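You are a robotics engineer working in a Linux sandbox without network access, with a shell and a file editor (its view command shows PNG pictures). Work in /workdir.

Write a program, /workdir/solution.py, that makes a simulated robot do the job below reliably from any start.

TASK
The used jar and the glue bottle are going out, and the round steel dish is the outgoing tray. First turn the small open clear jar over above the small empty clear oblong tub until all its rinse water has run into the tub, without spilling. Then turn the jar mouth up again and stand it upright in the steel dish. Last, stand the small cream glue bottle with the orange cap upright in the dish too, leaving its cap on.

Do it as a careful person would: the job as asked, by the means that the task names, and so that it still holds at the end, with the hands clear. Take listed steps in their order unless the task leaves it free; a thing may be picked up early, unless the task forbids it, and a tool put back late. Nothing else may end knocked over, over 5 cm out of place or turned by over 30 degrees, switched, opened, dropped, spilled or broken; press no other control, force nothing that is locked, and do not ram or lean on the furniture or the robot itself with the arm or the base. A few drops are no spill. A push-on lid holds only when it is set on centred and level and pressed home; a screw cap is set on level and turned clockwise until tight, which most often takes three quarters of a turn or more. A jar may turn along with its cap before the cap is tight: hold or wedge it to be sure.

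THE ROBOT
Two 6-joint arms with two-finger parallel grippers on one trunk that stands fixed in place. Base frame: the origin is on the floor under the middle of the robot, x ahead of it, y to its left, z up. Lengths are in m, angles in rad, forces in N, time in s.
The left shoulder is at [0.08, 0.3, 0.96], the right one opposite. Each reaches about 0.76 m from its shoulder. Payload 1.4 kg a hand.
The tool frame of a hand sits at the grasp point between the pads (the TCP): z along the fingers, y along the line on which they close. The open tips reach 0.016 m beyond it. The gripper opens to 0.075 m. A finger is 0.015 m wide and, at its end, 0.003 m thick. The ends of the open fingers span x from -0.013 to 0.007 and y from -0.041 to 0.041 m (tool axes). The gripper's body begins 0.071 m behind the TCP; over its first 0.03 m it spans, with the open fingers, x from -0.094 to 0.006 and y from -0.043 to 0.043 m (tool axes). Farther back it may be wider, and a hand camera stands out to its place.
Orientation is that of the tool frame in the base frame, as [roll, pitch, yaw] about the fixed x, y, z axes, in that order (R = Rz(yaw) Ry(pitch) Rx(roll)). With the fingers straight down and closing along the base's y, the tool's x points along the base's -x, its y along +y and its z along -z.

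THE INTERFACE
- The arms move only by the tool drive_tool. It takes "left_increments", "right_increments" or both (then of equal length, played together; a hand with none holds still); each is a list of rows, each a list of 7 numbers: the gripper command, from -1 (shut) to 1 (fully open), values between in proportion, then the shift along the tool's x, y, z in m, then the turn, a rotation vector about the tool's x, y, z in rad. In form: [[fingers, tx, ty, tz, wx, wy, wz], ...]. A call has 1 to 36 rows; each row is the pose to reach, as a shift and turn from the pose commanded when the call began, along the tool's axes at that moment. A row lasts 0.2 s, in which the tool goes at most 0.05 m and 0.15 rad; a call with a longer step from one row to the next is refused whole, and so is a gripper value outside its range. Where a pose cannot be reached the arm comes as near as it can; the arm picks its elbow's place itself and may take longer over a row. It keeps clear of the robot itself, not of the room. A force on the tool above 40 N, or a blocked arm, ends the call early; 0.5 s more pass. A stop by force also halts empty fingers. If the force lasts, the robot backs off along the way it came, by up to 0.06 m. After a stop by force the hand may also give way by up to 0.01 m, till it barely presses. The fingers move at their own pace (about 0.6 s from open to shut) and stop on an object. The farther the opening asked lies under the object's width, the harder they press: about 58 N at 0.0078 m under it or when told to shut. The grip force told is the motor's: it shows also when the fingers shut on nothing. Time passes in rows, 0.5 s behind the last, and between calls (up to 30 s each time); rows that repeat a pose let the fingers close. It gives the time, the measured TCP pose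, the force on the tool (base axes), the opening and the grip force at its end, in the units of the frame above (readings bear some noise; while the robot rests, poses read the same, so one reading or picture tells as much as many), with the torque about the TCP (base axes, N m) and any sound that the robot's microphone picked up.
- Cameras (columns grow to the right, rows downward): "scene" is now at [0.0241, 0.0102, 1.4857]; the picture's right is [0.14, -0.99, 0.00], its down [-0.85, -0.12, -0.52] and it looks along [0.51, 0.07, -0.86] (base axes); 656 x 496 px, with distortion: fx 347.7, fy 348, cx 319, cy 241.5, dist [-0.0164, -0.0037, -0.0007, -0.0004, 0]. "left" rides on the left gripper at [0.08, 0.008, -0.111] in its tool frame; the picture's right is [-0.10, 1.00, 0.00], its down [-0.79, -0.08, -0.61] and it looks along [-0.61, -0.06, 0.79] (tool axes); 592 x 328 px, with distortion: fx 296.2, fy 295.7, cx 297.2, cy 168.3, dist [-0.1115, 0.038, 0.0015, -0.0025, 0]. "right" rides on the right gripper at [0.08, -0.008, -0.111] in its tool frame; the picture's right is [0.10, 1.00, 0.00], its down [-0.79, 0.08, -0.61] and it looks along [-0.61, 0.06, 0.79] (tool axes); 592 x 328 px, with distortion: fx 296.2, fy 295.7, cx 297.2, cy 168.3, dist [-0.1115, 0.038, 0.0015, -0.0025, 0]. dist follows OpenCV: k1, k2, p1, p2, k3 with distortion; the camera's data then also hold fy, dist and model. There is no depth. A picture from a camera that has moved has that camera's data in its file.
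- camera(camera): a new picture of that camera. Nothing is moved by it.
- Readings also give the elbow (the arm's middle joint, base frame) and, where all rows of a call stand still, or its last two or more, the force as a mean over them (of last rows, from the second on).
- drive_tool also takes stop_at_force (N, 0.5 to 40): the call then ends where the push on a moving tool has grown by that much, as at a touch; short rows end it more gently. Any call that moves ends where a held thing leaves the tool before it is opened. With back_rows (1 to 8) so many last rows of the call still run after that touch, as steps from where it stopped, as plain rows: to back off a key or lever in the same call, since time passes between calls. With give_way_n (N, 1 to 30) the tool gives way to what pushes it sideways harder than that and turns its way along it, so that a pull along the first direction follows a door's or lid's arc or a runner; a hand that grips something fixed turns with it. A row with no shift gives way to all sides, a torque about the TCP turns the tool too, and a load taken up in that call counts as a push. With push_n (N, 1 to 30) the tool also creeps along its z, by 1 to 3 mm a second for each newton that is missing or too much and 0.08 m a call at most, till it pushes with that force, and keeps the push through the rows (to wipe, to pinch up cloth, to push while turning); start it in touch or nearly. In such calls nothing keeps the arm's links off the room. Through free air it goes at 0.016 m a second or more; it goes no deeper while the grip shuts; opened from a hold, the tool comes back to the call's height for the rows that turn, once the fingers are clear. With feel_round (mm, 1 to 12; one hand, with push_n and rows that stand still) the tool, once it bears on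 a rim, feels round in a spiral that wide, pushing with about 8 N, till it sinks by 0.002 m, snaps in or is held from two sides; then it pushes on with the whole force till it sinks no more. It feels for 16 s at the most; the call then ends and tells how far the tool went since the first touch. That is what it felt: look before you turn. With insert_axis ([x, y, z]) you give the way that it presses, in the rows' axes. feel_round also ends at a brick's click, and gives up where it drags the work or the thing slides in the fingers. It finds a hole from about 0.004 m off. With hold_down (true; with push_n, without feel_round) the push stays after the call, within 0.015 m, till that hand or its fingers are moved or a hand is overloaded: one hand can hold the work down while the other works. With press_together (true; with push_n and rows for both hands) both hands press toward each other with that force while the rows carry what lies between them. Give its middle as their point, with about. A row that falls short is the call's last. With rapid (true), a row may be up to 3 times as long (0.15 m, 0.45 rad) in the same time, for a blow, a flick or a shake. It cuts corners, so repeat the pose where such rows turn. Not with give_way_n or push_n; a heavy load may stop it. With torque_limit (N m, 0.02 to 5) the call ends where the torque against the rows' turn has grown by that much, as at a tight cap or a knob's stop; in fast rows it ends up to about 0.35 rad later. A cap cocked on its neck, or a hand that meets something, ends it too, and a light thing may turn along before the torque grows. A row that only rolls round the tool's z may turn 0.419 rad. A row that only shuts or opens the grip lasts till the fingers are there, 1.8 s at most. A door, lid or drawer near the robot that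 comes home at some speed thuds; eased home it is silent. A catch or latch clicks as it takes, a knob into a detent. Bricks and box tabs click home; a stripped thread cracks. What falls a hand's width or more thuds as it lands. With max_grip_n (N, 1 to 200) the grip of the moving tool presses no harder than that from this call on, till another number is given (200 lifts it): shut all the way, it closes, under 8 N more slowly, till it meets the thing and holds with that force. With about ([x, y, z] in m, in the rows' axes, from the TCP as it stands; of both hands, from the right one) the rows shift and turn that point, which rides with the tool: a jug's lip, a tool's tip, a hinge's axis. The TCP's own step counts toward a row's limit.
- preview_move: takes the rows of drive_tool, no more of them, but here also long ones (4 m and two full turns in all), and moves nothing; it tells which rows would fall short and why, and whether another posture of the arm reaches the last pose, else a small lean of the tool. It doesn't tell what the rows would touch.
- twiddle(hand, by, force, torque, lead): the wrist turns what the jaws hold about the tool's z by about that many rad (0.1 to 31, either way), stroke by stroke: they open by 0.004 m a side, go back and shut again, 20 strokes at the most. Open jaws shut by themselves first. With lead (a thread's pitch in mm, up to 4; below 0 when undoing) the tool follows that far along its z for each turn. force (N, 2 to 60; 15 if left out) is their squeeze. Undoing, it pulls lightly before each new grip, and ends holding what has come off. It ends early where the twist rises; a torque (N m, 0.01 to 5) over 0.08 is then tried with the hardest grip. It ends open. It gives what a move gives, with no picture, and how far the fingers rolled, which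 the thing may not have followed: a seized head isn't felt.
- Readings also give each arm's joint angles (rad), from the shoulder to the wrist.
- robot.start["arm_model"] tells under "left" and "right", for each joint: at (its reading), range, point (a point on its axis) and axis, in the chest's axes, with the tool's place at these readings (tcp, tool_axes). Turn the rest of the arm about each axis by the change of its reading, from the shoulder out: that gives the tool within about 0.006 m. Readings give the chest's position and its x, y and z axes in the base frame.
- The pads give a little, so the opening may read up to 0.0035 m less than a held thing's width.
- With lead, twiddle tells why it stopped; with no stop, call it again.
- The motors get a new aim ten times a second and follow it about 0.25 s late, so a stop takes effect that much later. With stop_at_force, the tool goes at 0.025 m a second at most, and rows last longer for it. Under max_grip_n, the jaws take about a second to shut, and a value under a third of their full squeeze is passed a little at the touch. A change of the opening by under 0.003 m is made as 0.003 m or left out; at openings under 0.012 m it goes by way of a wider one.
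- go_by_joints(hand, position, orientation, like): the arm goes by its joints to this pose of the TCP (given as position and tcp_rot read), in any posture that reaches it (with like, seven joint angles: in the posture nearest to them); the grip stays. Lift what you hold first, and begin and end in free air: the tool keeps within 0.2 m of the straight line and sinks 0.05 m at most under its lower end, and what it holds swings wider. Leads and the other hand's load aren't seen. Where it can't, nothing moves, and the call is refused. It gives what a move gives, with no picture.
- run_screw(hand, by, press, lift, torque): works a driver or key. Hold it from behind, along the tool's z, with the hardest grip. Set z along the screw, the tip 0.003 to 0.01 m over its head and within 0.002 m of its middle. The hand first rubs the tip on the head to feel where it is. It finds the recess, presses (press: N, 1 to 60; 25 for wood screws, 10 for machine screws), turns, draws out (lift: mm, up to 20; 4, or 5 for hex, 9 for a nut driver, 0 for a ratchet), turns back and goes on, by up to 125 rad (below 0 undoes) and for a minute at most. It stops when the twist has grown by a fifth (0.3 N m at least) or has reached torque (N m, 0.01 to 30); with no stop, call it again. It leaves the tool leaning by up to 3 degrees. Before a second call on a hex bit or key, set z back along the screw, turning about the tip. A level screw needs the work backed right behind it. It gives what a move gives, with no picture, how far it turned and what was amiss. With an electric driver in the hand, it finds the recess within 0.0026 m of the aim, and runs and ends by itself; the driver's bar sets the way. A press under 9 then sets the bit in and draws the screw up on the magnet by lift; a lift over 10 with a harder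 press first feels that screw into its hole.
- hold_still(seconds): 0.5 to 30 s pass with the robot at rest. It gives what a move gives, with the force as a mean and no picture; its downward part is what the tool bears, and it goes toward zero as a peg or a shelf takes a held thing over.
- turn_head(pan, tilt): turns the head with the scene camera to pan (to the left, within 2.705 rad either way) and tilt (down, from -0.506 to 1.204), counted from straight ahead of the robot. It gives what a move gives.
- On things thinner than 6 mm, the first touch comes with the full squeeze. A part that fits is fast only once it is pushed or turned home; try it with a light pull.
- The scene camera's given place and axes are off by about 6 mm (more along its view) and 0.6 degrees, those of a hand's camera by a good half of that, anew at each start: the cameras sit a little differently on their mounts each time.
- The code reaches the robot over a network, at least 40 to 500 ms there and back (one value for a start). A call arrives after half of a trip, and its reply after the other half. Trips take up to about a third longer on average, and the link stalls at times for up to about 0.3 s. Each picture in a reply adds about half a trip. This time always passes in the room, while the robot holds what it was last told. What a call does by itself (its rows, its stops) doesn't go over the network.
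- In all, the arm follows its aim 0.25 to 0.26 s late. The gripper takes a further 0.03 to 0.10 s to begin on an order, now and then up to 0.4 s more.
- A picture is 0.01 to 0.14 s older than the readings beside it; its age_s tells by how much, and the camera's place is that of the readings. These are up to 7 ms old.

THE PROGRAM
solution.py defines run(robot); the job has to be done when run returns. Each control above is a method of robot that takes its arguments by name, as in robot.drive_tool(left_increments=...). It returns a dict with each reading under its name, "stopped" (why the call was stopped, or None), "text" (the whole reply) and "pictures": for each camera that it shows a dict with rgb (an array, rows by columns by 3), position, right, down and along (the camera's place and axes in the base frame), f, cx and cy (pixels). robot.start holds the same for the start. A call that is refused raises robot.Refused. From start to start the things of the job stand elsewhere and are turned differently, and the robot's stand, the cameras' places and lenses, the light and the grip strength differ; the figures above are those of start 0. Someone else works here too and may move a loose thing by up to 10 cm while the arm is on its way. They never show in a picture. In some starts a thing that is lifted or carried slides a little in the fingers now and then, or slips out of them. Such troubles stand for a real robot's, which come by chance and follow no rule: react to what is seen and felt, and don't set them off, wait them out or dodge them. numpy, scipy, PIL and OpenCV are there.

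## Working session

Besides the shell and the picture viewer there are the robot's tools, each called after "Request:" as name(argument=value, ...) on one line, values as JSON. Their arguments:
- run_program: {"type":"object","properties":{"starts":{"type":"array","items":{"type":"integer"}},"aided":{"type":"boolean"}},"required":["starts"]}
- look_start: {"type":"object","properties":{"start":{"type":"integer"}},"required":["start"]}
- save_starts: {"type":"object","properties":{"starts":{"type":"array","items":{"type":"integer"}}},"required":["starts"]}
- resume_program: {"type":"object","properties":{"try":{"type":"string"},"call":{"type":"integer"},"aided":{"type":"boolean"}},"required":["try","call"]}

Start 0 reads:
time: 0.0
left_position: [0.3969, 0.2974, 0.885]
left_tcp_rot: [-3.133, -0.002, 3.133]
left_ft_force: [-0.5, 0.4, 0.5]
left_wrist_torque: [-0.01, 0.0, 0.0]
left_grip_width: 0.075
left_grasp_force: 0.1
left_joint angles: [0.005, 0.468, 0.0, 1.627, 1.049, 1.562, -0.005]
left_elbow: [0.199, 0.2988, 1.1959]
right_position: [0.3067, -0.3, 0.8845]
right_tcp_rot: [-3.137, 0.005, -3.135]
right_ft_force: [0.0, 0.8, -0.9]
right_wrist_torque: [-0.01, 0.0, -0.01]
right_grip_width: 0.075
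right_grasp_force: 0.1
right_joint angles: [0.005, 0.138, 0.0, 2.065, 0.934, 1.576, -0.003]
right_elbow: [0.1159, -0.3, 1.2208]
chest position: [-0.0001, 0.0, 0.9601]
chest axes: [[1.0, 0.0, 0.0], [0.0, 1.0, 0.0], [0.0, 0.0, 1.0]]
head pan, tilt: [0.145, 1.03]
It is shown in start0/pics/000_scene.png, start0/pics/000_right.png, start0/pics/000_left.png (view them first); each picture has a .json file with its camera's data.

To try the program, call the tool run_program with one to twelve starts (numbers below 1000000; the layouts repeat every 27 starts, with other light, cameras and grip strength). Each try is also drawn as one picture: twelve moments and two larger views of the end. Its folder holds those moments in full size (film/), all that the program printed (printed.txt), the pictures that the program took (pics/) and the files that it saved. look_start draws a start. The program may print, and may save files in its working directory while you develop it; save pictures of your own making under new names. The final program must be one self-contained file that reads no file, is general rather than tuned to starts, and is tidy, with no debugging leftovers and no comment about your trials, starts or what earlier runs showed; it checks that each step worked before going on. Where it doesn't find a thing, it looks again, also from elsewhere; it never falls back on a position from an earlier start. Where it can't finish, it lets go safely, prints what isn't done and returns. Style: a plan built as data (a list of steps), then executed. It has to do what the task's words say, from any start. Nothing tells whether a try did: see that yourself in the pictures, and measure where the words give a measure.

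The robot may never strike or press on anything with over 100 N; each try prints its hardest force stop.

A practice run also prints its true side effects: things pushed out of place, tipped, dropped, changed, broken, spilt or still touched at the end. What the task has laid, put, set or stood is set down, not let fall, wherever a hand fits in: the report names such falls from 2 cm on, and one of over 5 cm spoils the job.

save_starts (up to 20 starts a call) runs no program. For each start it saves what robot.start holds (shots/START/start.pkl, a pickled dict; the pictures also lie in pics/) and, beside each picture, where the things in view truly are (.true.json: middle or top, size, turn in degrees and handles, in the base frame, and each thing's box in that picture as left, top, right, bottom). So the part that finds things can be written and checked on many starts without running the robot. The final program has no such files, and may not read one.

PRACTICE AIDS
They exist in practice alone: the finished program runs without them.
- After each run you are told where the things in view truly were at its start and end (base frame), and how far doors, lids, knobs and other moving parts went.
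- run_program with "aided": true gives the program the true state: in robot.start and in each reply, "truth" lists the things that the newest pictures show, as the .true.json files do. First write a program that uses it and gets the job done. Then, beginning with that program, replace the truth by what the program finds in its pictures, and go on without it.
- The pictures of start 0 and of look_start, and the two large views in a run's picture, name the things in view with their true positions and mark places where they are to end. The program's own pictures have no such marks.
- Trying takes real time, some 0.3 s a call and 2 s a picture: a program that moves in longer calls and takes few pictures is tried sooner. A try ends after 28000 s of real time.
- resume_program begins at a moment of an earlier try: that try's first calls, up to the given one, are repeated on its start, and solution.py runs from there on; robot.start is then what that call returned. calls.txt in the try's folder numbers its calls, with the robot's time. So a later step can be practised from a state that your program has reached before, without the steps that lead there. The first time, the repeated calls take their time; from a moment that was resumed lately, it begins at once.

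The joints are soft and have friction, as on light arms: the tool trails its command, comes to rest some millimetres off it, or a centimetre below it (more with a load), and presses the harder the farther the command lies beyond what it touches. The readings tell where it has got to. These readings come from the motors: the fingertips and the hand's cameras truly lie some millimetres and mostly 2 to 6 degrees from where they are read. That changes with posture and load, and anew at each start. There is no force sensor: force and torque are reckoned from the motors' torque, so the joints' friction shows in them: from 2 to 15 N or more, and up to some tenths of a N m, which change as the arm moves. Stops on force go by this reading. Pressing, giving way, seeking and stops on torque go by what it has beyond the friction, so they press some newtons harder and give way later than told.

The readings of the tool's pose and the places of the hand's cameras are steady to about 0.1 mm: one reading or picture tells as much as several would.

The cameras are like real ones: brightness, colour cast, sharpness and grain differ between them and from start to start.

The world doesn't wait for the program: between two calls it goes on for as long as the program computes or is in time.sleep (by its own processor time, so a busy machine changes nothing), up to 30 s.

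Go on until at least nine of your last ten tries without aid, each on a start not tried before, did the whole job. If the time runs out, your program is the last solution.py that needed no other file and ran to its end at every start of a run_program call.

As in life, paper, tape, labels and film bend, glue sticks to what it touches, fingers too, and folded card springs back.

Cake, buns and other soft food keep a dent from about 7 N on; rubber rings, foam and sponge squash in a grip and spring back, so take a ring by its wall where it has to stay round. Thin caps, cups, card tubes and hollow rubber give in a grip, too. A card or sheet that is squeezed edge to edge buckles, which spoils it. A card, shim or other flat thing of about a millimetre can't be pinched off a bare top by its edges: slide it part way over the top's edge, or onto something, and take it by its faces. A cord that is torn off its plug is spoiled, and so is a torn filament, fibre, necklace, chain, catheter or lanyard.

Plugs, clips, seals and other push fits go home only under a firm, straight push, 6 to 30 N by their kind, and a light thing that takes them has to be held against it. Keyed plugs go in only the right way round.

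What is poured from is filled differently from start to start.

```bash
cd /workdir; ls -laR . | head -50; cat start0/pics/*.json; python3 -V; nproc; free -g
```

```text
.:
total 16
drwxr-xr-x  4 agent agent 4096 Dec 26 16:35 .
drwxr-xr-x 22 root  root  4096 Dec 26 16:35 ..
drwxr-xr-x  2 agent agent 4096 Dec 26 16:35 pics
drwxr-xr-x  3 agent agent 4096 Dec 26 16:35 start0

./pics:
total 8
drwxr-xr-x 2 agent agent 4096 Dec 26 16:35 .
drwxr-xr-x 4 agent agent 4096 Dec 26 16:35 ..

./start0:
total 12
drwxr-xr-x 3 agent agent 4096 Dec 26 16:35 .
drwxr-xr-x 4 agent agent 4096 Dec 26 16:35 ..
drwxr-xr-x 2 agent agent 4096 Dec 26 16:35 pics

./start0/pics:
total 1072
drwxr-xr-x 2 agent agent   4096 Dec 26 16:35 .
drwxr-xr-x 3 agent agent   4096 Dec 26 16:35 ..
-rw-r--r-- 1 agent agent    278 Jan  1  1970 000_left.json
-rw-r--r-- 1 agent agent 287799 Jan  1  1970 000_left.png
-rw-r--r-- 1 agent agent    277 Jan  1  1970 000_right.json
-rw-r--r-- 1 agent agent 257538 Jan  1  1970 000_right.png
-rw-r--r-- 1 agent agent    277 Jan  1  1970 000_scene.json
-rw-r--r-- 1 agent agent 528145 Jan  1  1970 000_scene.png
{"position": [0.3165, 0.3066, 0.9946], "right": [0.1067, 0.9942, -0.0088], "down": [0.7876, -0.0791, 0.6111], "along": [0.6069, -0.0721, -0.7915], "f": 296.2, "cx": 297.2, "cy": 168.3, "fy": 295.7, "dist": [-0.1115, 0.038, 0.0015, -0.0025, 0], "model": "radial", "age_s": 0.122}{"position": [0.2267, -0.3081, 0.9951], "right": [-0.1055, 0.9944, -0.0075], "down": [0.7836, 0.0877, 0.615], "along": [0.6122, 0.0591, -0.7884], "f": 296.2, "cx": 297.2, "cy": 168.3, "fy": 295.7, "dist": [-0.1115, 0.038, 0.0015, -0.0025, 0], "model": "radial", "age_s": 0.115}{"position": [0.0241, 0.0102, 1.4857], "right": [0.1445, -0.9895, 0.0], "down": [-0.848, -0.1238, -0.5153], "along": [0.5099,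 0.0745, -0.857], "f": 347.7, "cx": 319.0, "cy": 241.5, "fy": 348.0, "dist": [-0.0164, -0.0037, -0.0007, -0.0004, 0], "model": "radial", "age_s": 0.103}Python 3.13.15
2
               total        used        free      shared  buff/cache   available
Mem:               3           0           3           0           0           3
Swap:              0           0           0
```

View /workdir/start0/pics/000_scene.png

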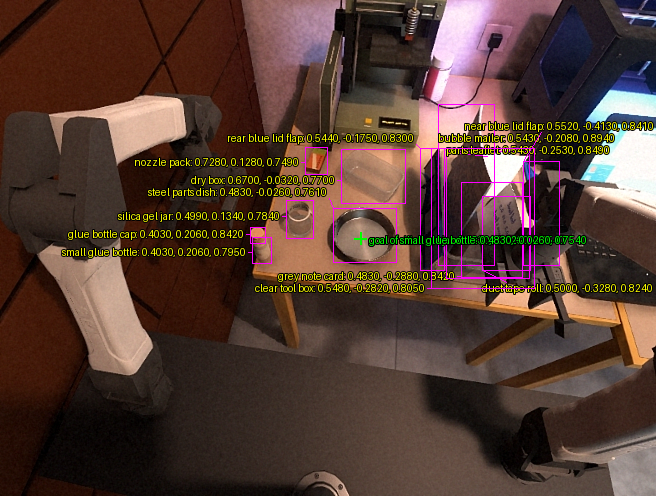

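View /workdir/start0/pics/000_right.png

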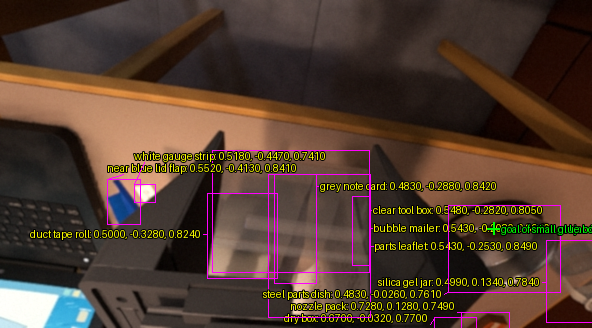

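View /workdir/start0/pics/000_left.png

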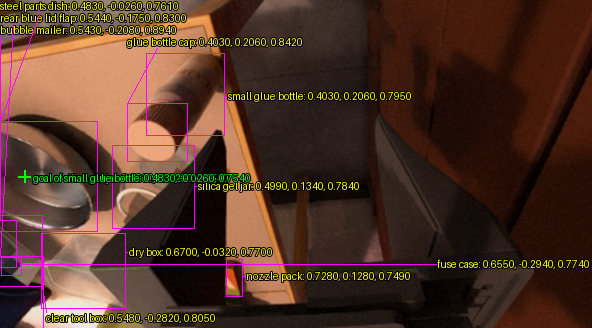

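Request:
save_starts(starts=[0,1,2,3,4,5,6,7,8,9,10,11,12,13,14,15,16,17,18,19])

```text
shots/0: start.pkl, pics/000_scene.true.json, pics/000_right.true.json, pics/000_left.true.json
shots/1: start.pkl, pics/000_scene.true.json, pics/000_right.true.json, pics/000_left.true.json
shots/2: start.pkl, pics/000_scene.true.json, pics/000_right.true.json, pics/000_left.true.json
shots/3: start.pkl, pics/000_scene.true.json, pics/000_right.true.json, pics/000_left.true.json
shots/4: start.pkl, pics/000_scene.true.json, pics/000_right.true.json, pics/000_left.true.json
shots/5: start.pkl, pics/000_scene.true.json, pics/000_right.true.json, pics/000_left.true.json
shots/6: start.pkl, pics/000_scene.true.json, pics/000_right.true.json, pics/000_left.true.json
shots/7: start.pkl, pics/000_scene.true.json, pics/000_right.true.json, pics/000_left.true.json
shots/8: start.pkl, pics/000_scene.true.json, pics/000_right.true.json, pics/000_left.true.json
shots/9: start.pkl, pics/000_scene.true.json, pics/000_right.true.json, pics/000_left.true.json
shots/10: start.pkl, pics/000_scene.true.json, pics/000_right.true.json, pics/000_left.true.json
shots/11: start.pkl, pics/000_scene.true.json, pics/000_right.true.json, pics/000_left.true.json
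shots/12: start.pkl, pics/000_scene.true.json, pics/000_right.true.json, pics/000_left.true.json
shots/13: start.pkl, pics/000_scene.true.json, pics/000_right.true.json, pics/000_left.true.json
shots/14: start.pkl, pics/000_scene.true.json, pics/000_right.true.json, pics/000_left.true.json
shots/15: start.pkl, pics/000_scene.true.json, pics/000_right.true.json, pics/000_left.true.json
shots/16: start.pkl, pics/000_scene.true.json, pics/000_right.true.json, pics/000_left.true.json
shots/17: start.pkl, pics/000_scene.true.json, pics/000_right.true.json, pics/000_left.true.json
shots/18: start.pkl, pics/000_scene.true.json, pics/000_right.true.json, pics/000_left.true.json
shots/19: start.pkl, pics/000_scene.true.json, pics/000_right.true.json, pics/000_left.true.json
```

Request:
save_starts(starts=[20,21,22,23,24,25,26,27,28,29,30,31,32,33,34,35,36,37,38,39])

```text
shots/20: start.pkl, pics/000_scene.true.json, pics/000_right.true.json, pics/000_left.true.json
shots/21: start.pkl, pics/000_scene.true.json, pics/000_right.true.json, pics/000_left.true.json
shots/22: start.pkl, pics/000_scene.true.json, pics/000_right.true.json, pics/000_left.true.json
shots/23: start.pkl, pics/000_scene.true.json, pics/000_right.true.json, pics/000_left.true.json
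shots/24: start.pkl, pics/000_scene.true.json, pics/000_right.true.json, pics/000_left.true.json
shots/25: start.pkl, pics/000_scene.true.json, pics/000_right.true.json, pics/000_left.true.json
shots/26: start.pkl, pics/000_scene.true.json, pics/000_right.true.json, pics/000_left.true.json
shots/27: start.pkl, pics/000_scene.true.json, pics/000_right.true.json, pics/000_left.true.json
shots/28: start.pkl, pics/000_scene.true.json, pics/000_right.true.json, pics/000_left.true.json
shots/29: start.pkl, pics/000_scene.true.json, pics/000_right.true.json, pics/000_left.true.json
shots/30: start.pkl, pics/000_scene.true.json, pics/000_right.true.json, pics/000_left.true.json
shots/31: start.pkl, pics/000_scene.true.json, pics/000_right.true.json, pics/000_left.true.json
shots/32: start.pkl, pics/000_scene.true.json, pics/000_right.true.json, pics/000_left.true.json
shots/33: start.pkl, pics/000_scene.true.json, pics/000_right.true.json, pics/000_left.true.json
shots/34: start.pkl, pics/000_scene.true.json, pics/000_right.true.json, pics/000_left.true.json
shots/35: start.pkl, pics/000_scene.true.json, pics/000_right.true.json, pics/000_left.true.json
shots/36: start.pkl, pics/000_scene.true.json, pics/000_right.true.json, pics/000_left.true.json
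shots/37: start.pkl, pics/000_scene.true.json, pics/000_right.true.json, pics/000_left.true.json
shots/38: start.pkl, pics/000_scene.true.json, pics/000_right.true.json, pics/000_left.true.json
shots/39: start.pkl, pics/000_scene.true.json, pics/000_right.true.json, pics/000_left.true.json
```

```bash
cd /workdir; ls shots/0 shots/0/pics; python3 -c "
import pickle,json
d=pickle.load(open('shots/0/start.pkl','rb'))
for k,v in d.items():
    if k=='pictures':
        for c,p in v.items(): print(c,{a:(b if a!='rgb' else b.shape) for a,b in p.items()})
    else: print(k,repr(v))
"; cat shots/0/pics/000_scene.true.json; pip list 2>/dev/null
```

```text
shots/0:
pics
start.pkl

shots/0/pics:
000_left.json
000_left.png
000_left.true.json
000_right.json
000_right.png
000_right.true.json
000_scene.json
000_scene.png
000_scene.true.json
stopped None
text 'time: 0.0\nleft_position: [0.3969, 0.2974, 0.885]\nleft_tcp_rot: [-3.133, -0.002, 3.133]\nleft_ft_force: [-0.5, 0.4, 0.5]\nleft_wrist_torque: [-0.01, 0.0, 0.0]\nleft_grip_width: 0.075\nleft_grasp_force: 0.1\nleft_joint angles: [0.005, 0.468, 0.0, 1.627, 1.049, 1.562, -0.005]\nleft_elbow: [0.199, 0.2988, 1.1959]\nright_position: [0.3067, -0.3, 0.8845]\nright_tcp_rot: [-3.137, 0.005, -3.135]\nright_ft_force: [0.0, 0.8, -0.9]\nright_wrist_torque: [-0.01, 0.0, -0.01]\nright_grip_width: 0.075\nright_grasp_force: 0.1\nright_joint angles: [0.005, 0.138, 0.0, 2.065, 0.934, 1.576, -0.003]\nright_elbow: [0.1159, -0.3, 1.2208]\nchest position: [-0.0001, 0.0, 0.9601]\nchest axes: [[1.0, 0.0, 0.0], [0.0, 1.0, 0.0], [0.0, 0.0, 1.0]]\nhead pan, tilt: [0.145, 1.03]'
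time 0.0
left_position [0.3969, 0.2974, 0.885]
left_tcp_rot [-3.133, -0.002, 3.133]
left_ft_force [-0.5, 0.4, 0.5]
left_wrist_torque [-0.01, 0.0, 0.0]
left_grip_width 0.075
left_grasp_force 0.1
left_joint angles [0.005, 0.468, 0.0, 1.627, 1.049, 1.562, -0.005]
left_elbow [0.199, 0.2988, 1.1959]
right_position [0.3067, -0.3, 0.8845]
right_tcp_rot [-3.137, 0.005, -3.135]
right_ft_force [0.0, 0.8, -0.9]
right_wrist_torque [-0.01, 0.0, -0.01]
right_grip_width 0.075
right_grasp_force 0.1
right_joint angles [0.005, 0.138, 0.0, 2.065, 0.934, 1.576, -0.003]
right_elbow [0.1159, -0.3, 1.2208]
chest position [-0.0001, 0.0, 0.9601]
chest axes [[1.0, 0.0, 0.0], [0.0, 1.0, 0.0], [0.0, 0.0, 1.0]]
head pan, tilt [0.145, 1.03]
scene {'position': array([0.0241, 0.0102, 1.4857]), 'right': array([ 0.1445, -0.9895,  0.    ]), 'down': array([-0.848 , -0.1238, -0.5153]), 'along': array([ 0.5099,  0.0745, -0.857 ]), 'f': 347.7, 'cx': 319.0, 'cy': 241.5, 'fy': 348.0, 'dist': array([-0.0164, -0.0037, -0.0007, -0.0004,  0.    ]), 'model': 'radial', 'age_s': 0.103, 'rgb': (496, 656, 3)}
right {'position': array([ 0.2267, -0.3081,  0.9951]), 'right': array([-0.1055,  0.9944, -0.0075]), 'down': array([0.7836, 0.0877, 0.615 ]), 'along': array([ 0.6122,  0.0591, -0.7884]), 'f': 296.2, 'cx': 297.2, 'cy': 168.3, 'fy': 295.7, 'dist': array([-0.1115,  0.038 ,  0.0015, -0.0025,  0.    ]), 'model': 'radial', 'age_s': 0.115, 'rgb': (328, 592, 3)}
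left {'position': array([0.3165, 0.3066, 0.9946]), 'right': array([ 0.1067,  0.9942, -0.0088]), 'down': array([ 0.7876, -0.0791,  0.6111]), 'along': array([ 0.6069, -0.0721, -0.7915]), 'f': 296.2, 'cx': 297.2, 'cy': 168.3, 'fy': 295.7, 'dist': array([-0.1115,  0.038 ,  0.0015, -0.0025,  0.    ]), 'model': 'radial', 'age_s': 0.122, 'rgb': (328, 592, 3)}
arm_model {'left': {'at': [0.00471, 0.46722, 0.0, 1.62647, 1.04964, 1.56294, -0.00471], 'range': [[-2.58309, 3.01942], [-1.53589, 2.05949], [0.0, 0.0], [0.03491, 3.05433], [-1.53589, 1.53589], [0.03491, 3.10669], [-2.05949, 2.05949]], 'point': [[0.06, 0.3, -0.0409], [0.08, 0.2999, 0.0], [0.08, 0.2999, 0.0], [0.1989, 0.2993, 0.2357], [0.4411, 0.2982, 0.1654], [0.4805, 0.298, 0.0913], [0.441, 0.2979, 0.0561]], 'axis': [[0.0, 0.0, -1.0], [0.0047, 1.0, 0.0], [0.0, 0.0, 0.0], [0.0047, 1.0, 0.0], [0.0047, 1.0, 0.0], [1.0, -0.0047, -0.0016], [0.0016, 0.0079, 1.0]], 'slides': [False, False, False, False, False, False, False], 'tcp': [0.3968, 0.2973, -0.0749], 'tool_axes': [[-1.0, 0.0094, 0.0015], [0.0094, 0.9999, -0.0079], [-0.0016, -0.0079, -1.0]]}, 'right': {'at': [0.00506, 0.1384, 0.0, 2.06507, 0.93288, 1.57673, -0.00262], 'range': [[-2.58309, 3.01942], [-1.53589, 2.05949], [0.0, 0.0], [0.03491, 3.05433], [-1.53589, 1.53589], [0.03491, 3.10669], [-2.05949, 2.05949]], 'point': [[0.06, -0.3, -0.0409], [0.08, -0.2999, 0.0], [0.08, -0.2999, 0.0], [0.1164, -0.2997, 0.2615], [0.3495, -0.2985, 0.165], [0.3894, -0.2984, 0.0912], [0.3501, -0.2988, 0.0557]], 'axis': [[0.0, 0.0, 1.0], [-0.005, 1.0, 0.0], [0.0, 0.0, 0.0], [-0.005, 1.0, 0.0], [-0.005, 1.0, 0.0], [-1.0, -0.005, -0.0052], [0.0052, -0.0059, -1.0]], 'slides': [False, False, False, False, False, False, False], 'tcp': [0.3067, -0.2999, -0.0755], 'tool_axes': [[-1.0, -0.0077, -0.0052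], [-0.0077, 1.0, -0.006], [0.0052, -0.0059, -1.0]]}}
{"time_s": 0.0, "things": [{"name": "silica gel jar", "centre": [0.499, 0.134, 0.784], "size": [0.064, 0.064, 0.088], "yaw": 115.0, "tilt": 0, "foot_top_z": [0.74, 0.828], "box": [286, 200, 313, 238]}, {"name": "dry box", "centre": [0.67, -0.032, 0.77], "size": [0.162, 0.09, 0.061], "yaw": -119.0, "tilt": 0, "foot_top_z": [0.74, 0.801], "box": [341, 149, 405, 203]}, {"name": "nut dish", "top": [0.483, -0.026, 0.754], "size": [0.094, 0.094], "yaw": 17.0}, {"name": "small glue bottle", "centre": [0.403, 0.206, 0.795], "size": [0.034, 0.034, 0.11], "yaw": -143.0, "tilt": 0, "foot_top_z": [0.74, 0.85], "box": [252, 237, 271, 263]}, {"name": "glue bottle cap", "centre": [0.403, 0.206, 0.842], "size": [0.03, 0.03, 0.022], "yaw": -143.0, "tilt": 0, "foot_top_z": [0.831, 0.853], "box": [250, 227, 265, 243]}, {"name": "grey note card", "centre": [0.483, -0.288, 0.842], "corners": [[0.547, -0.303, 0.939], [0.542, -0.257, 0.744], [0.418, -0.267, 0.745], [0.423, -0.313, 0.94]], "top_z": 0.94, "own_corners": [[0.418, -0.267, 0.745], [0.542, -0.257, 0.744], [0.547, -0.303, 0.939], [0.423, -0.313, 0.94]], "lies_open": 0.27, "box": [461, 182, 522, 277]}, {"name": "duct tape roll", "centre": [0.5, -0.328, 0.824], "size": [0.161, 0.161, 0.048], "yaw": 0.0, "tilt": 90, "foot_top_z": [0.744, 0.905], "box": [482, 196, 530, 270]}, {"name": "parts leaflet", "centre": [0.543, -0.253, 0.849], "corners": [[0.613, -0.258, 0.954], [0.411, -0.225, 0.954], [0.411, -0.235, 0.744], [0.614, -0.344, 0.954]], "top_z": 0.954, "own_corners": [[0.411, -0.235, 0.744], [0.611, -0.343, 0.744], [0.614, -0.344, 0.954], [0.411, -0.225, 0.954]], "lies_open": 0.05, "box": [446, 151, 529, 278]}, {"name": "bubble mailer", "centre": [0.543, -0.208, 0.894], "corners":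 [[0.642, -0.215, 0.744], [0.642, -0.215, 0.954], [0.444, -0.215, 0.939], [0.444, -0.215, 0.744]], "top_z": 1.044, "own_corners": [[0.444, -0.215, 0.744], [0.642, -0.215, 0.744], [0.642, -0.215, 1.044], [0.444, -0.215, 1.044]], "lies_open": 0.03, "box": [438, 104, 494, 265]}, {"name": "clear tool box", "centre": [0.548, -0.282, 0.805], "size": [0.192, 0.33, 0.13], "yaw": -90.0, "tilt": 0, "foot_top_z": [0.74, 0.87], "box": [431, 148, 534, 288]}, {"name": "near blue lid flap", "centre": [0.552, -0.413, 0.841], "handles": [[0.608, -0.446, 0.812]], "moves": "turns", "axis": [1.0, 0.0, 0.0], "pivot": [0.548, -0.384, 0.872], "now": 222.0, "shut_open": [0.0, 222.0], "box": [523, 161, 559, 265]}, {"name": "rear blue lid flap", "centre": [0.544, -0.175, 0.83], "handles": [[0.488, -0.165, 0.787]], "moves": "turns", "axis": [-1.0, 0.0, 0.0], "pivot": [0.548, -0.18, 0.872], "now": 258.0, "shut_open": [0.0, 258.0], "box": [420, 148, 444, 270]}, {"name": "white gauge strip", "centre": [0.518, -0.447, 0.741], "corners": [[0.563, -0.439, 0.74], [0.554, -0.419, 0.74], [0.473, -0.455, 0.74], [0.482, -0.475, 0.74]], "top_z": 0.742, "own_corners": [[0.482, -0.475, 0.74], [0.563, -0.439, 0.74], [0.554, -0.419, 0.74], [0.473, -0.455, 0.74]], "lies_open": 1.0}, {"name": "steel parts dish", "centre": [0.483, -0.026, 0.761], "size": [0.15, 0.146, 0.042], "yaw": 17.0, "tilt": 0, "foot_top_z": [0.74, 0.782], "box": [333, 208, 396, 262]}, {"name": "fuse case", "centre": [0.655, -0.294, 0.774], "size": [0.11, 0.06, 0.06], "yaw": -90.0, "tilt": 0, "foot_top_z": [0.744, 0.804]}, {"name": "nozzle pack", "centre": [0.728, 0.128, 0.749], "size": [0.08, 0.04, 0.018], "yaw": -8.0, "tilt": 0, "foot_top_z": [0.74, 0.758], "box": [305, 147, 327, 174]}]}
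```

```bash
cd /workdir; mkdir -p v; cat > mont.py <<'E'
import cv2,sys,numpy as np
def mont(ims,cols):
    h=max(i.shape[0] for i in ims);w=max(i.shape[1] for i in ims)
    rows=(len(ims)+cols-1)//cols
    M=np.zeros((rows*h,cols*w,3),np.uint8)
    for k,i in enumerate(ims):
        M[k//cols*h:k//cols*h+i.shape[0],k%cols*w:k%cols*w+i.shape[1]]=i
    return M
if __name__=='__main__':
  for g in range(3):
    ims=[]
    for s in range(g*9,g*9+9):
        i=cv2.imread(f'shots/{s}/pics/000_scene.png');cv2.putText(i,str(s),(10,30),0,1,(0,255,0),2);ims.append(i)
    cv2.imwrite(f'v/m{g}.png',mont(ims,3))
E
python3 mont.py
```

```text
(no output)
```

View /workdir/v/m0.png

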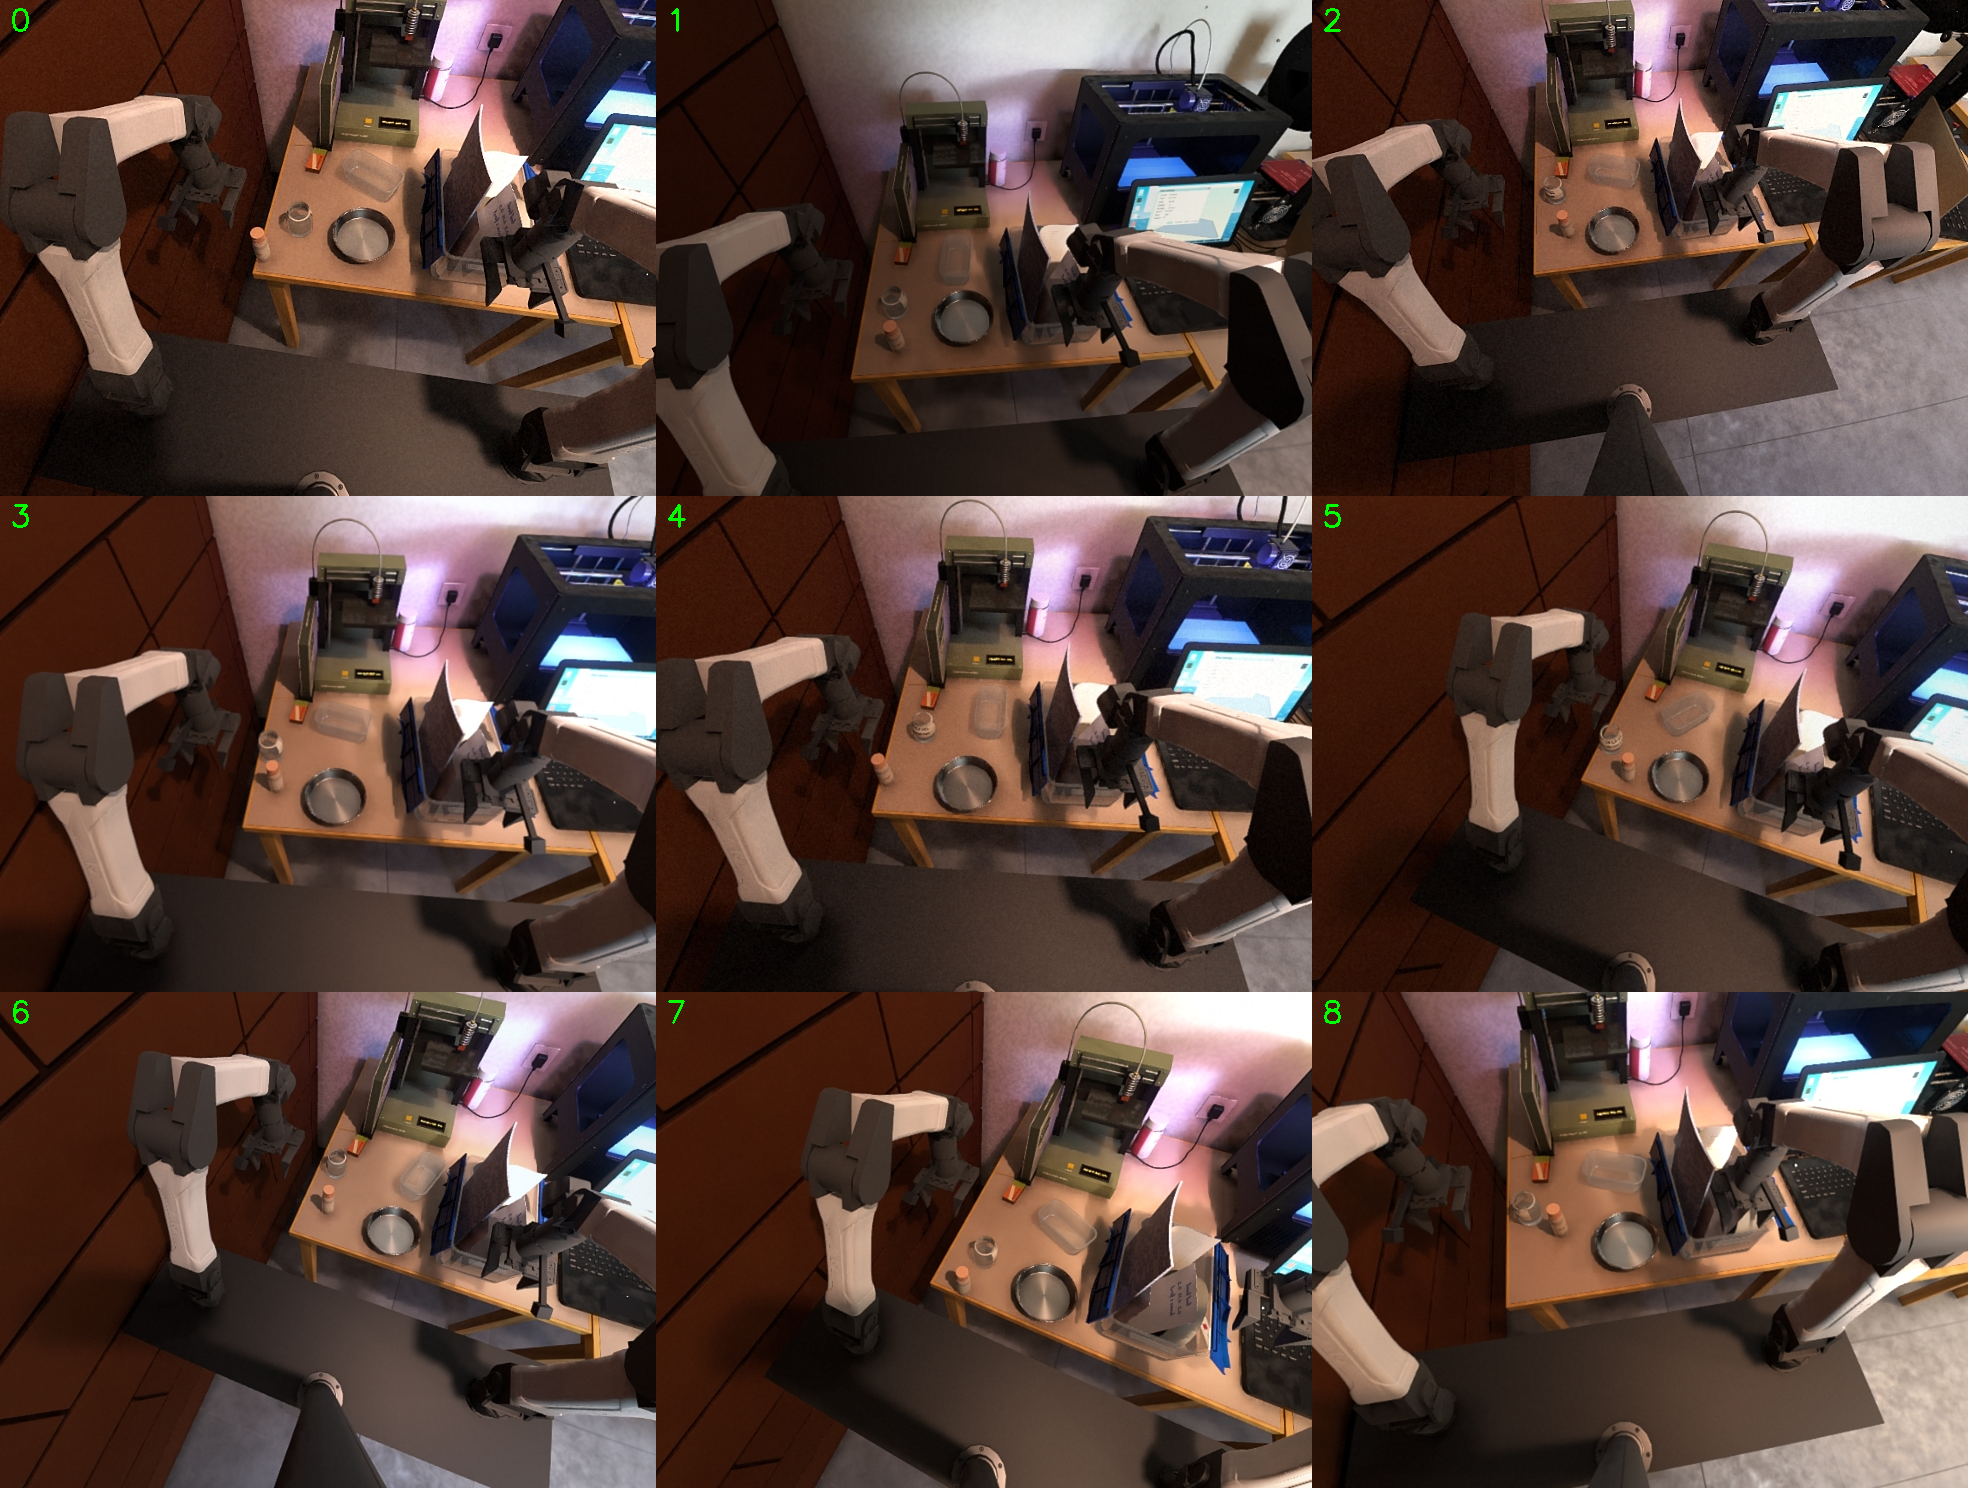

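View /workdir/v/m1.png

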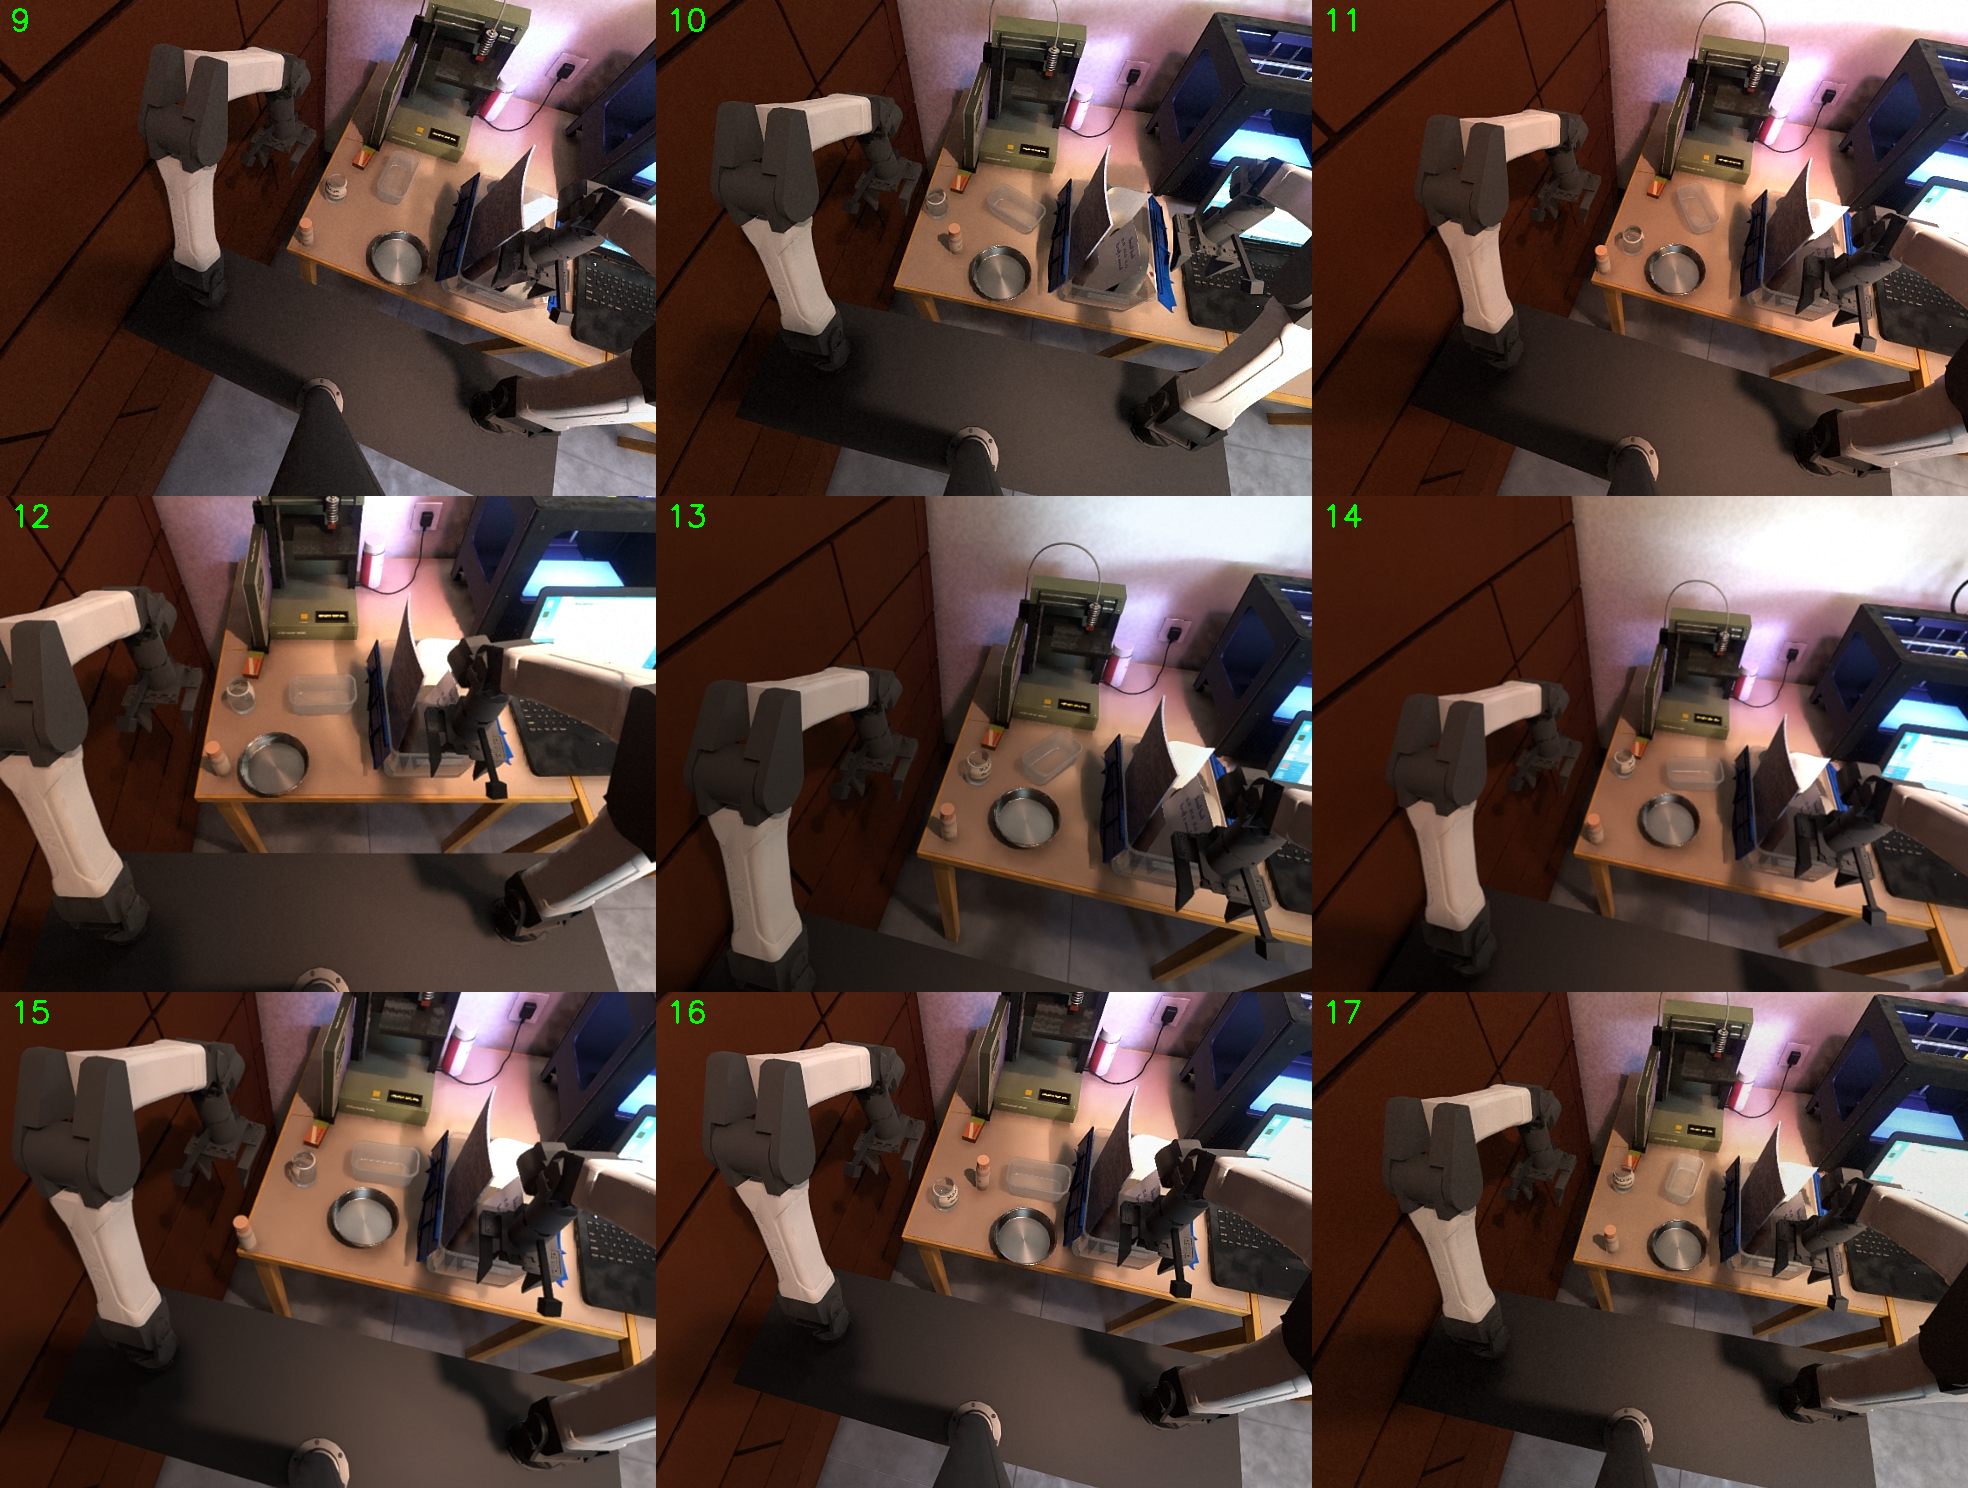

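View /workdir/v/m2.png

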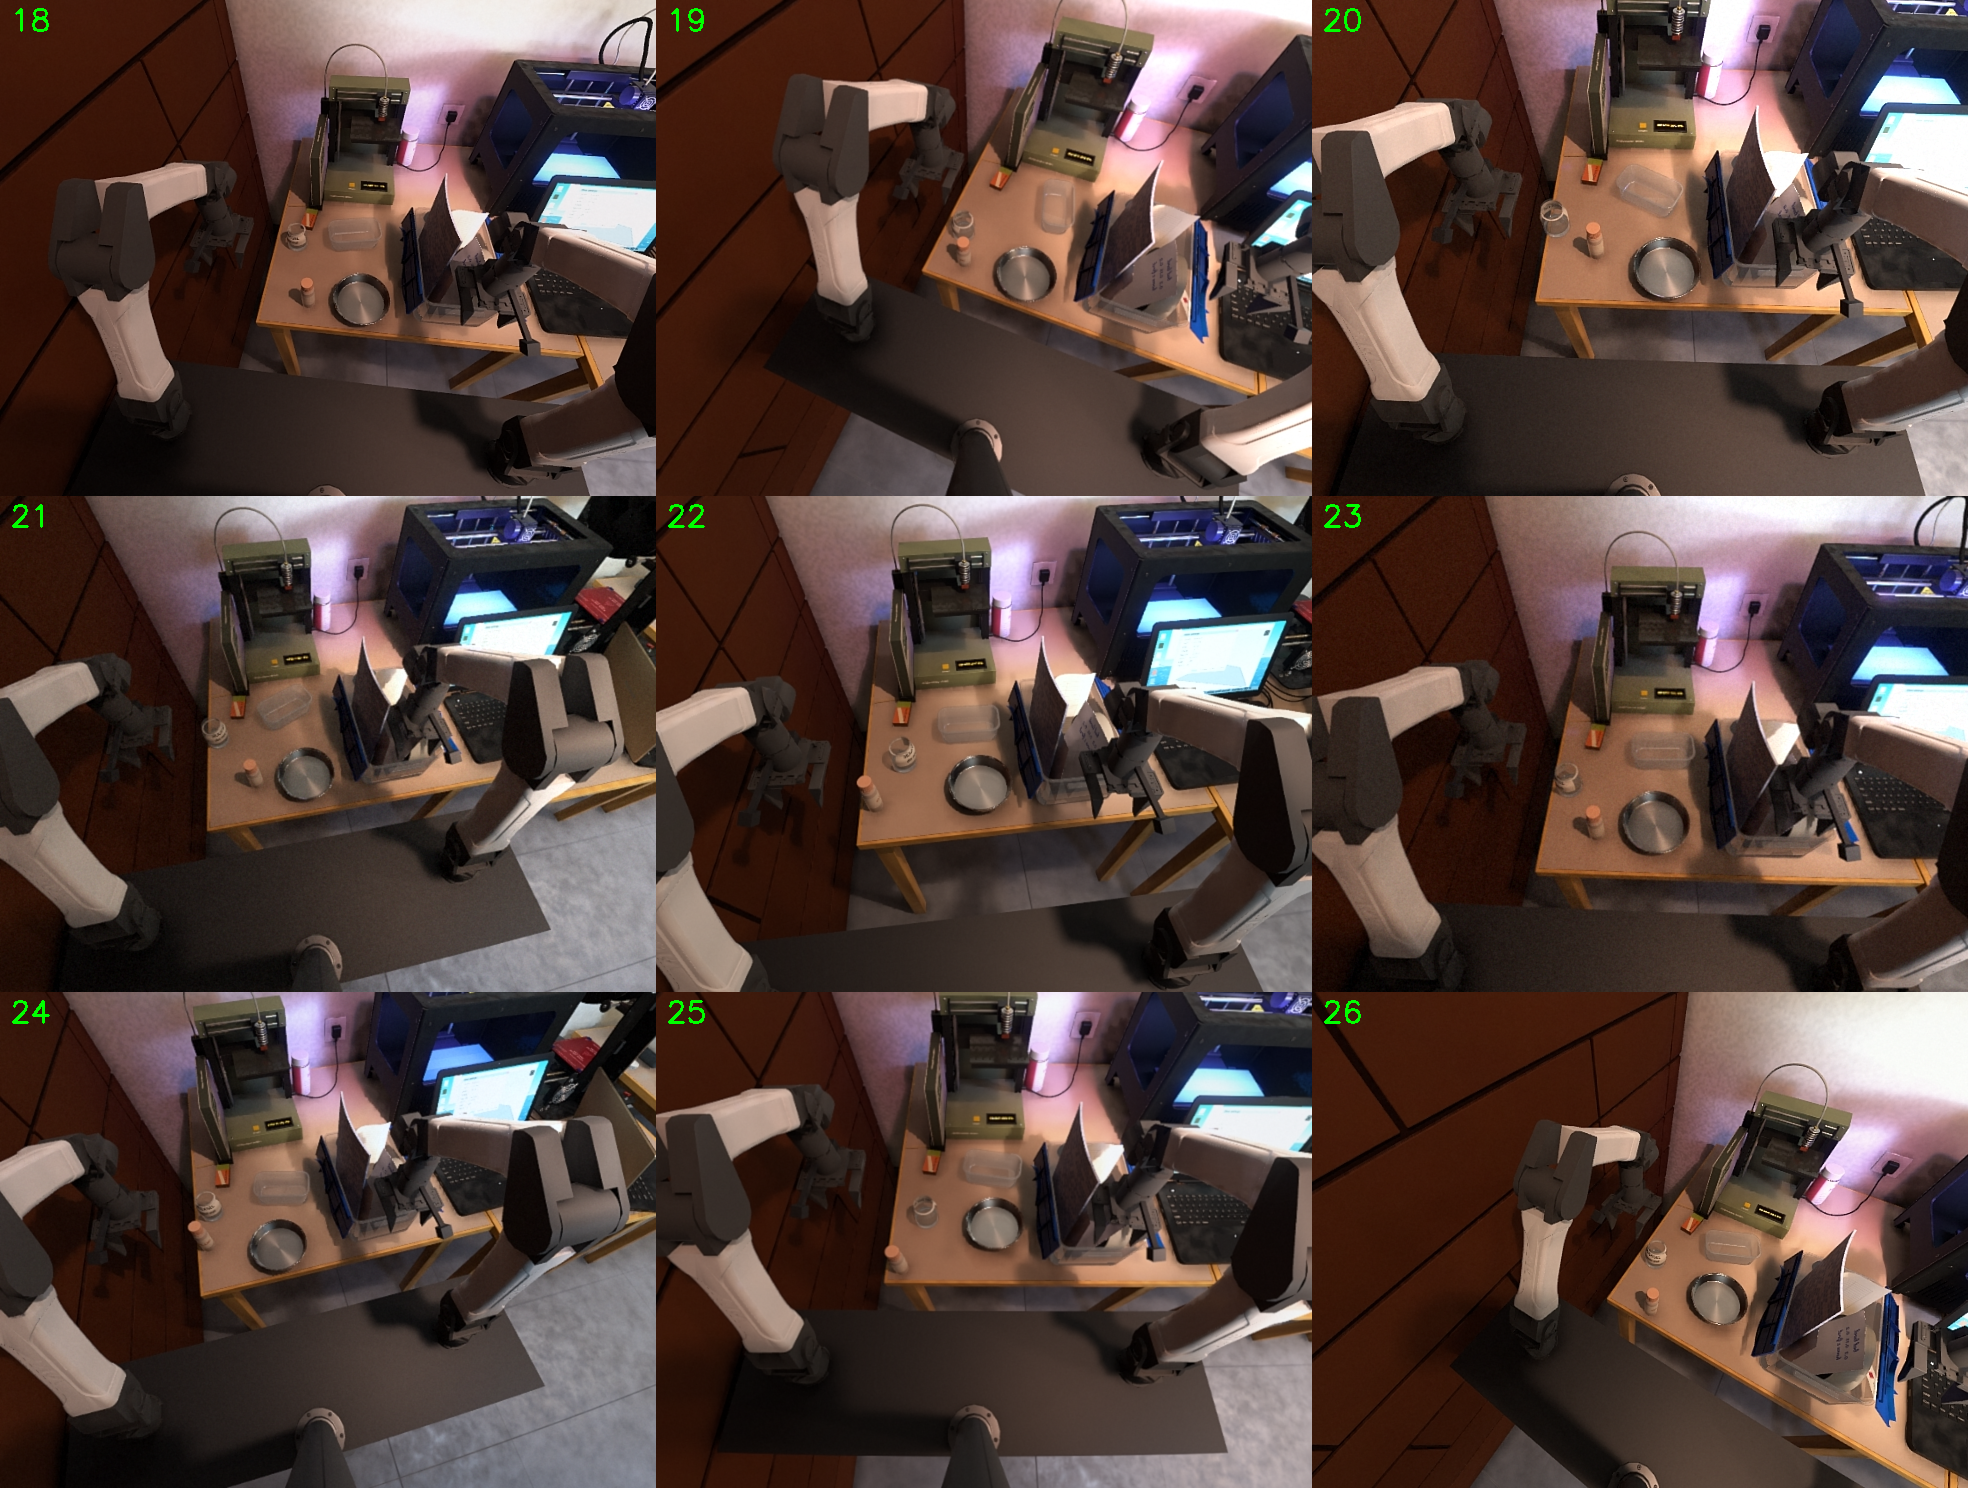

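```bash
cd /workdir; cat > crop.py <<'E'
import cv2,json,numpy as np
from mont import mont
for nm,name,R in [('jar','silica gel jar',28),('tub','dry box',48),('dish','nut dish',48)]:
    ims=[]
    for s in range(0,24):
        t={x['name']:x for x in json.load(open(f'shots/{s}/pics/000_scene.true.json'))['things']}
        if name=='nut dish': name2='steel parts dish'
        else: name2=name
        if name2 not in t: 
            if nm=='dish':print(s,list(t))
            continue
        b=t[name2]['box'];c=((b[0]+b[2])//2,(b[1]+b[3])//2)
        i=cv2.imread(f'shots/{s}/pics/000_scene.png')[c[1]-R:c[1]+R,c[0]-R:c[0]+R]
        i=cv2.resize(i,(280,280),interpolation=cv2.INTER_CUBIC);cv2.putText(i,str(s),(5,20),0,.6,(0,255,0),1)
        ims.append(i)
    cv2.imwrite(f'v/{nm}.png',mont(ims,6))
E
python3 crop.py; cat shots/7/pics/000_scene.true.json | head -c 1500
```

```text
7 ['silica gel jar', 'dry box', 'nut dish', 'small glue bottle', 'near blue lid flap', 'duct tape roll', 'white gauge strip', 'glue bottle cap', 'grey note card', 'big laptop s key', 'clear tool box', 'big laptop power button', 'parts leaflet', 'big laptop space key', 'bubble mailer', 'big laptop']
10 ['silica gel jar', 'dry box', 'nut dish', 'small glue bottle', 'near blue lid flap', 'duct tape roll', 'white gauge strip', 'glue bottle cap', 'grey note card', 'big laptop s key', 'clear tool box', 'parts leaflet', 'big laptop space key', 'bubble mailer', 'fuse case', 'rear blue lid flap']
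19 ['silica gel jar', 'dry box', 'nut dish', 'small glue bottle', 'near blue lid flap', 'duct tape roll', 'glue bottle cap', 'white gauge strip', 'grey note card', 'big laptop s key', 'clear tool box', 'parts leaflet', 'big laptop space key', 'bubble mailer', 'big laptop', 'nozzle pack']
{"time_s": 0.0, "things": [{"name": "silica gel jar", "centre": [0.38, 0.171, 0.784], "size": [0.064, 0.064, 0.088], "yaw": 72.0, "tilt": 0, "foot_top_z": [0.74, 0.828], "box": [316, 242, 342, 277]}, {"name": "dry box", "centre": [0.544, -0.001, 0.77], "size": [0.162, 0.09, 0.061], "yaw": -117.0, "tilt": 0, "foot_top_z": [0.74, 0.801], "box": [381, 208, 440, 263]}, {"name": "nut dish", "top": [0.341, -0.009, 0.754], "size": [0.094, 0.094], "yaw": -127.0}, {"name": "small glue bottle", "centre": [0.275, 0.184, 0.795], "size": [0.034, 0.034, 0.11], "yaw": 114.0, "tilt": 0, "foot_top_z": [0.74, 0.85], "box": [300, 283, 315, 304]}, {"name": "near blue lid flap", "centre": [0.452, -0.363, 0.841], "handles": [[0.508, -0.396, 0.812]], "moves": "turns", "axis": [1.0, 0.0, 0.0], "pivot": [0.448, -0.334, 0.872], "now": 222.0, "shut_open": [0.0, 222.0], "box": [553, 244, 576, 383]}, {"name": "duct tape roll", "centre": [0.4, -0.278, 0.824], "size": [0.161, 0.161, 0.048], "yaw": 0.0, "tilt": 90, "foot_top_z": [0.744, 0.905], "box": [493, 278, 553, 356]}, {"name": "white gauge strip", "centre": [0.418, -0.397, 0.741], "corners": [[0.463, -0.389, 0.74], [0.454, -0.369, 0.74], [0.373, -0.405, 0.74], [0.382, -0.425, 0.74]], "top_z": 0.742, "own_corners": [[0.382, -0.425, 0.74], [0.463, -0.389, 0.74], [0.454, -0.369, 0.74], [0.373, -0.405, 0.74]], "lies_open": 1.0, "box": [544, 325, 555, 359]}, {"name": "glue bottle cap", "centre": [0.275, 0.184, 0.842], "size": [0.03, 0.03, 0.022], "yaw": 11
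```

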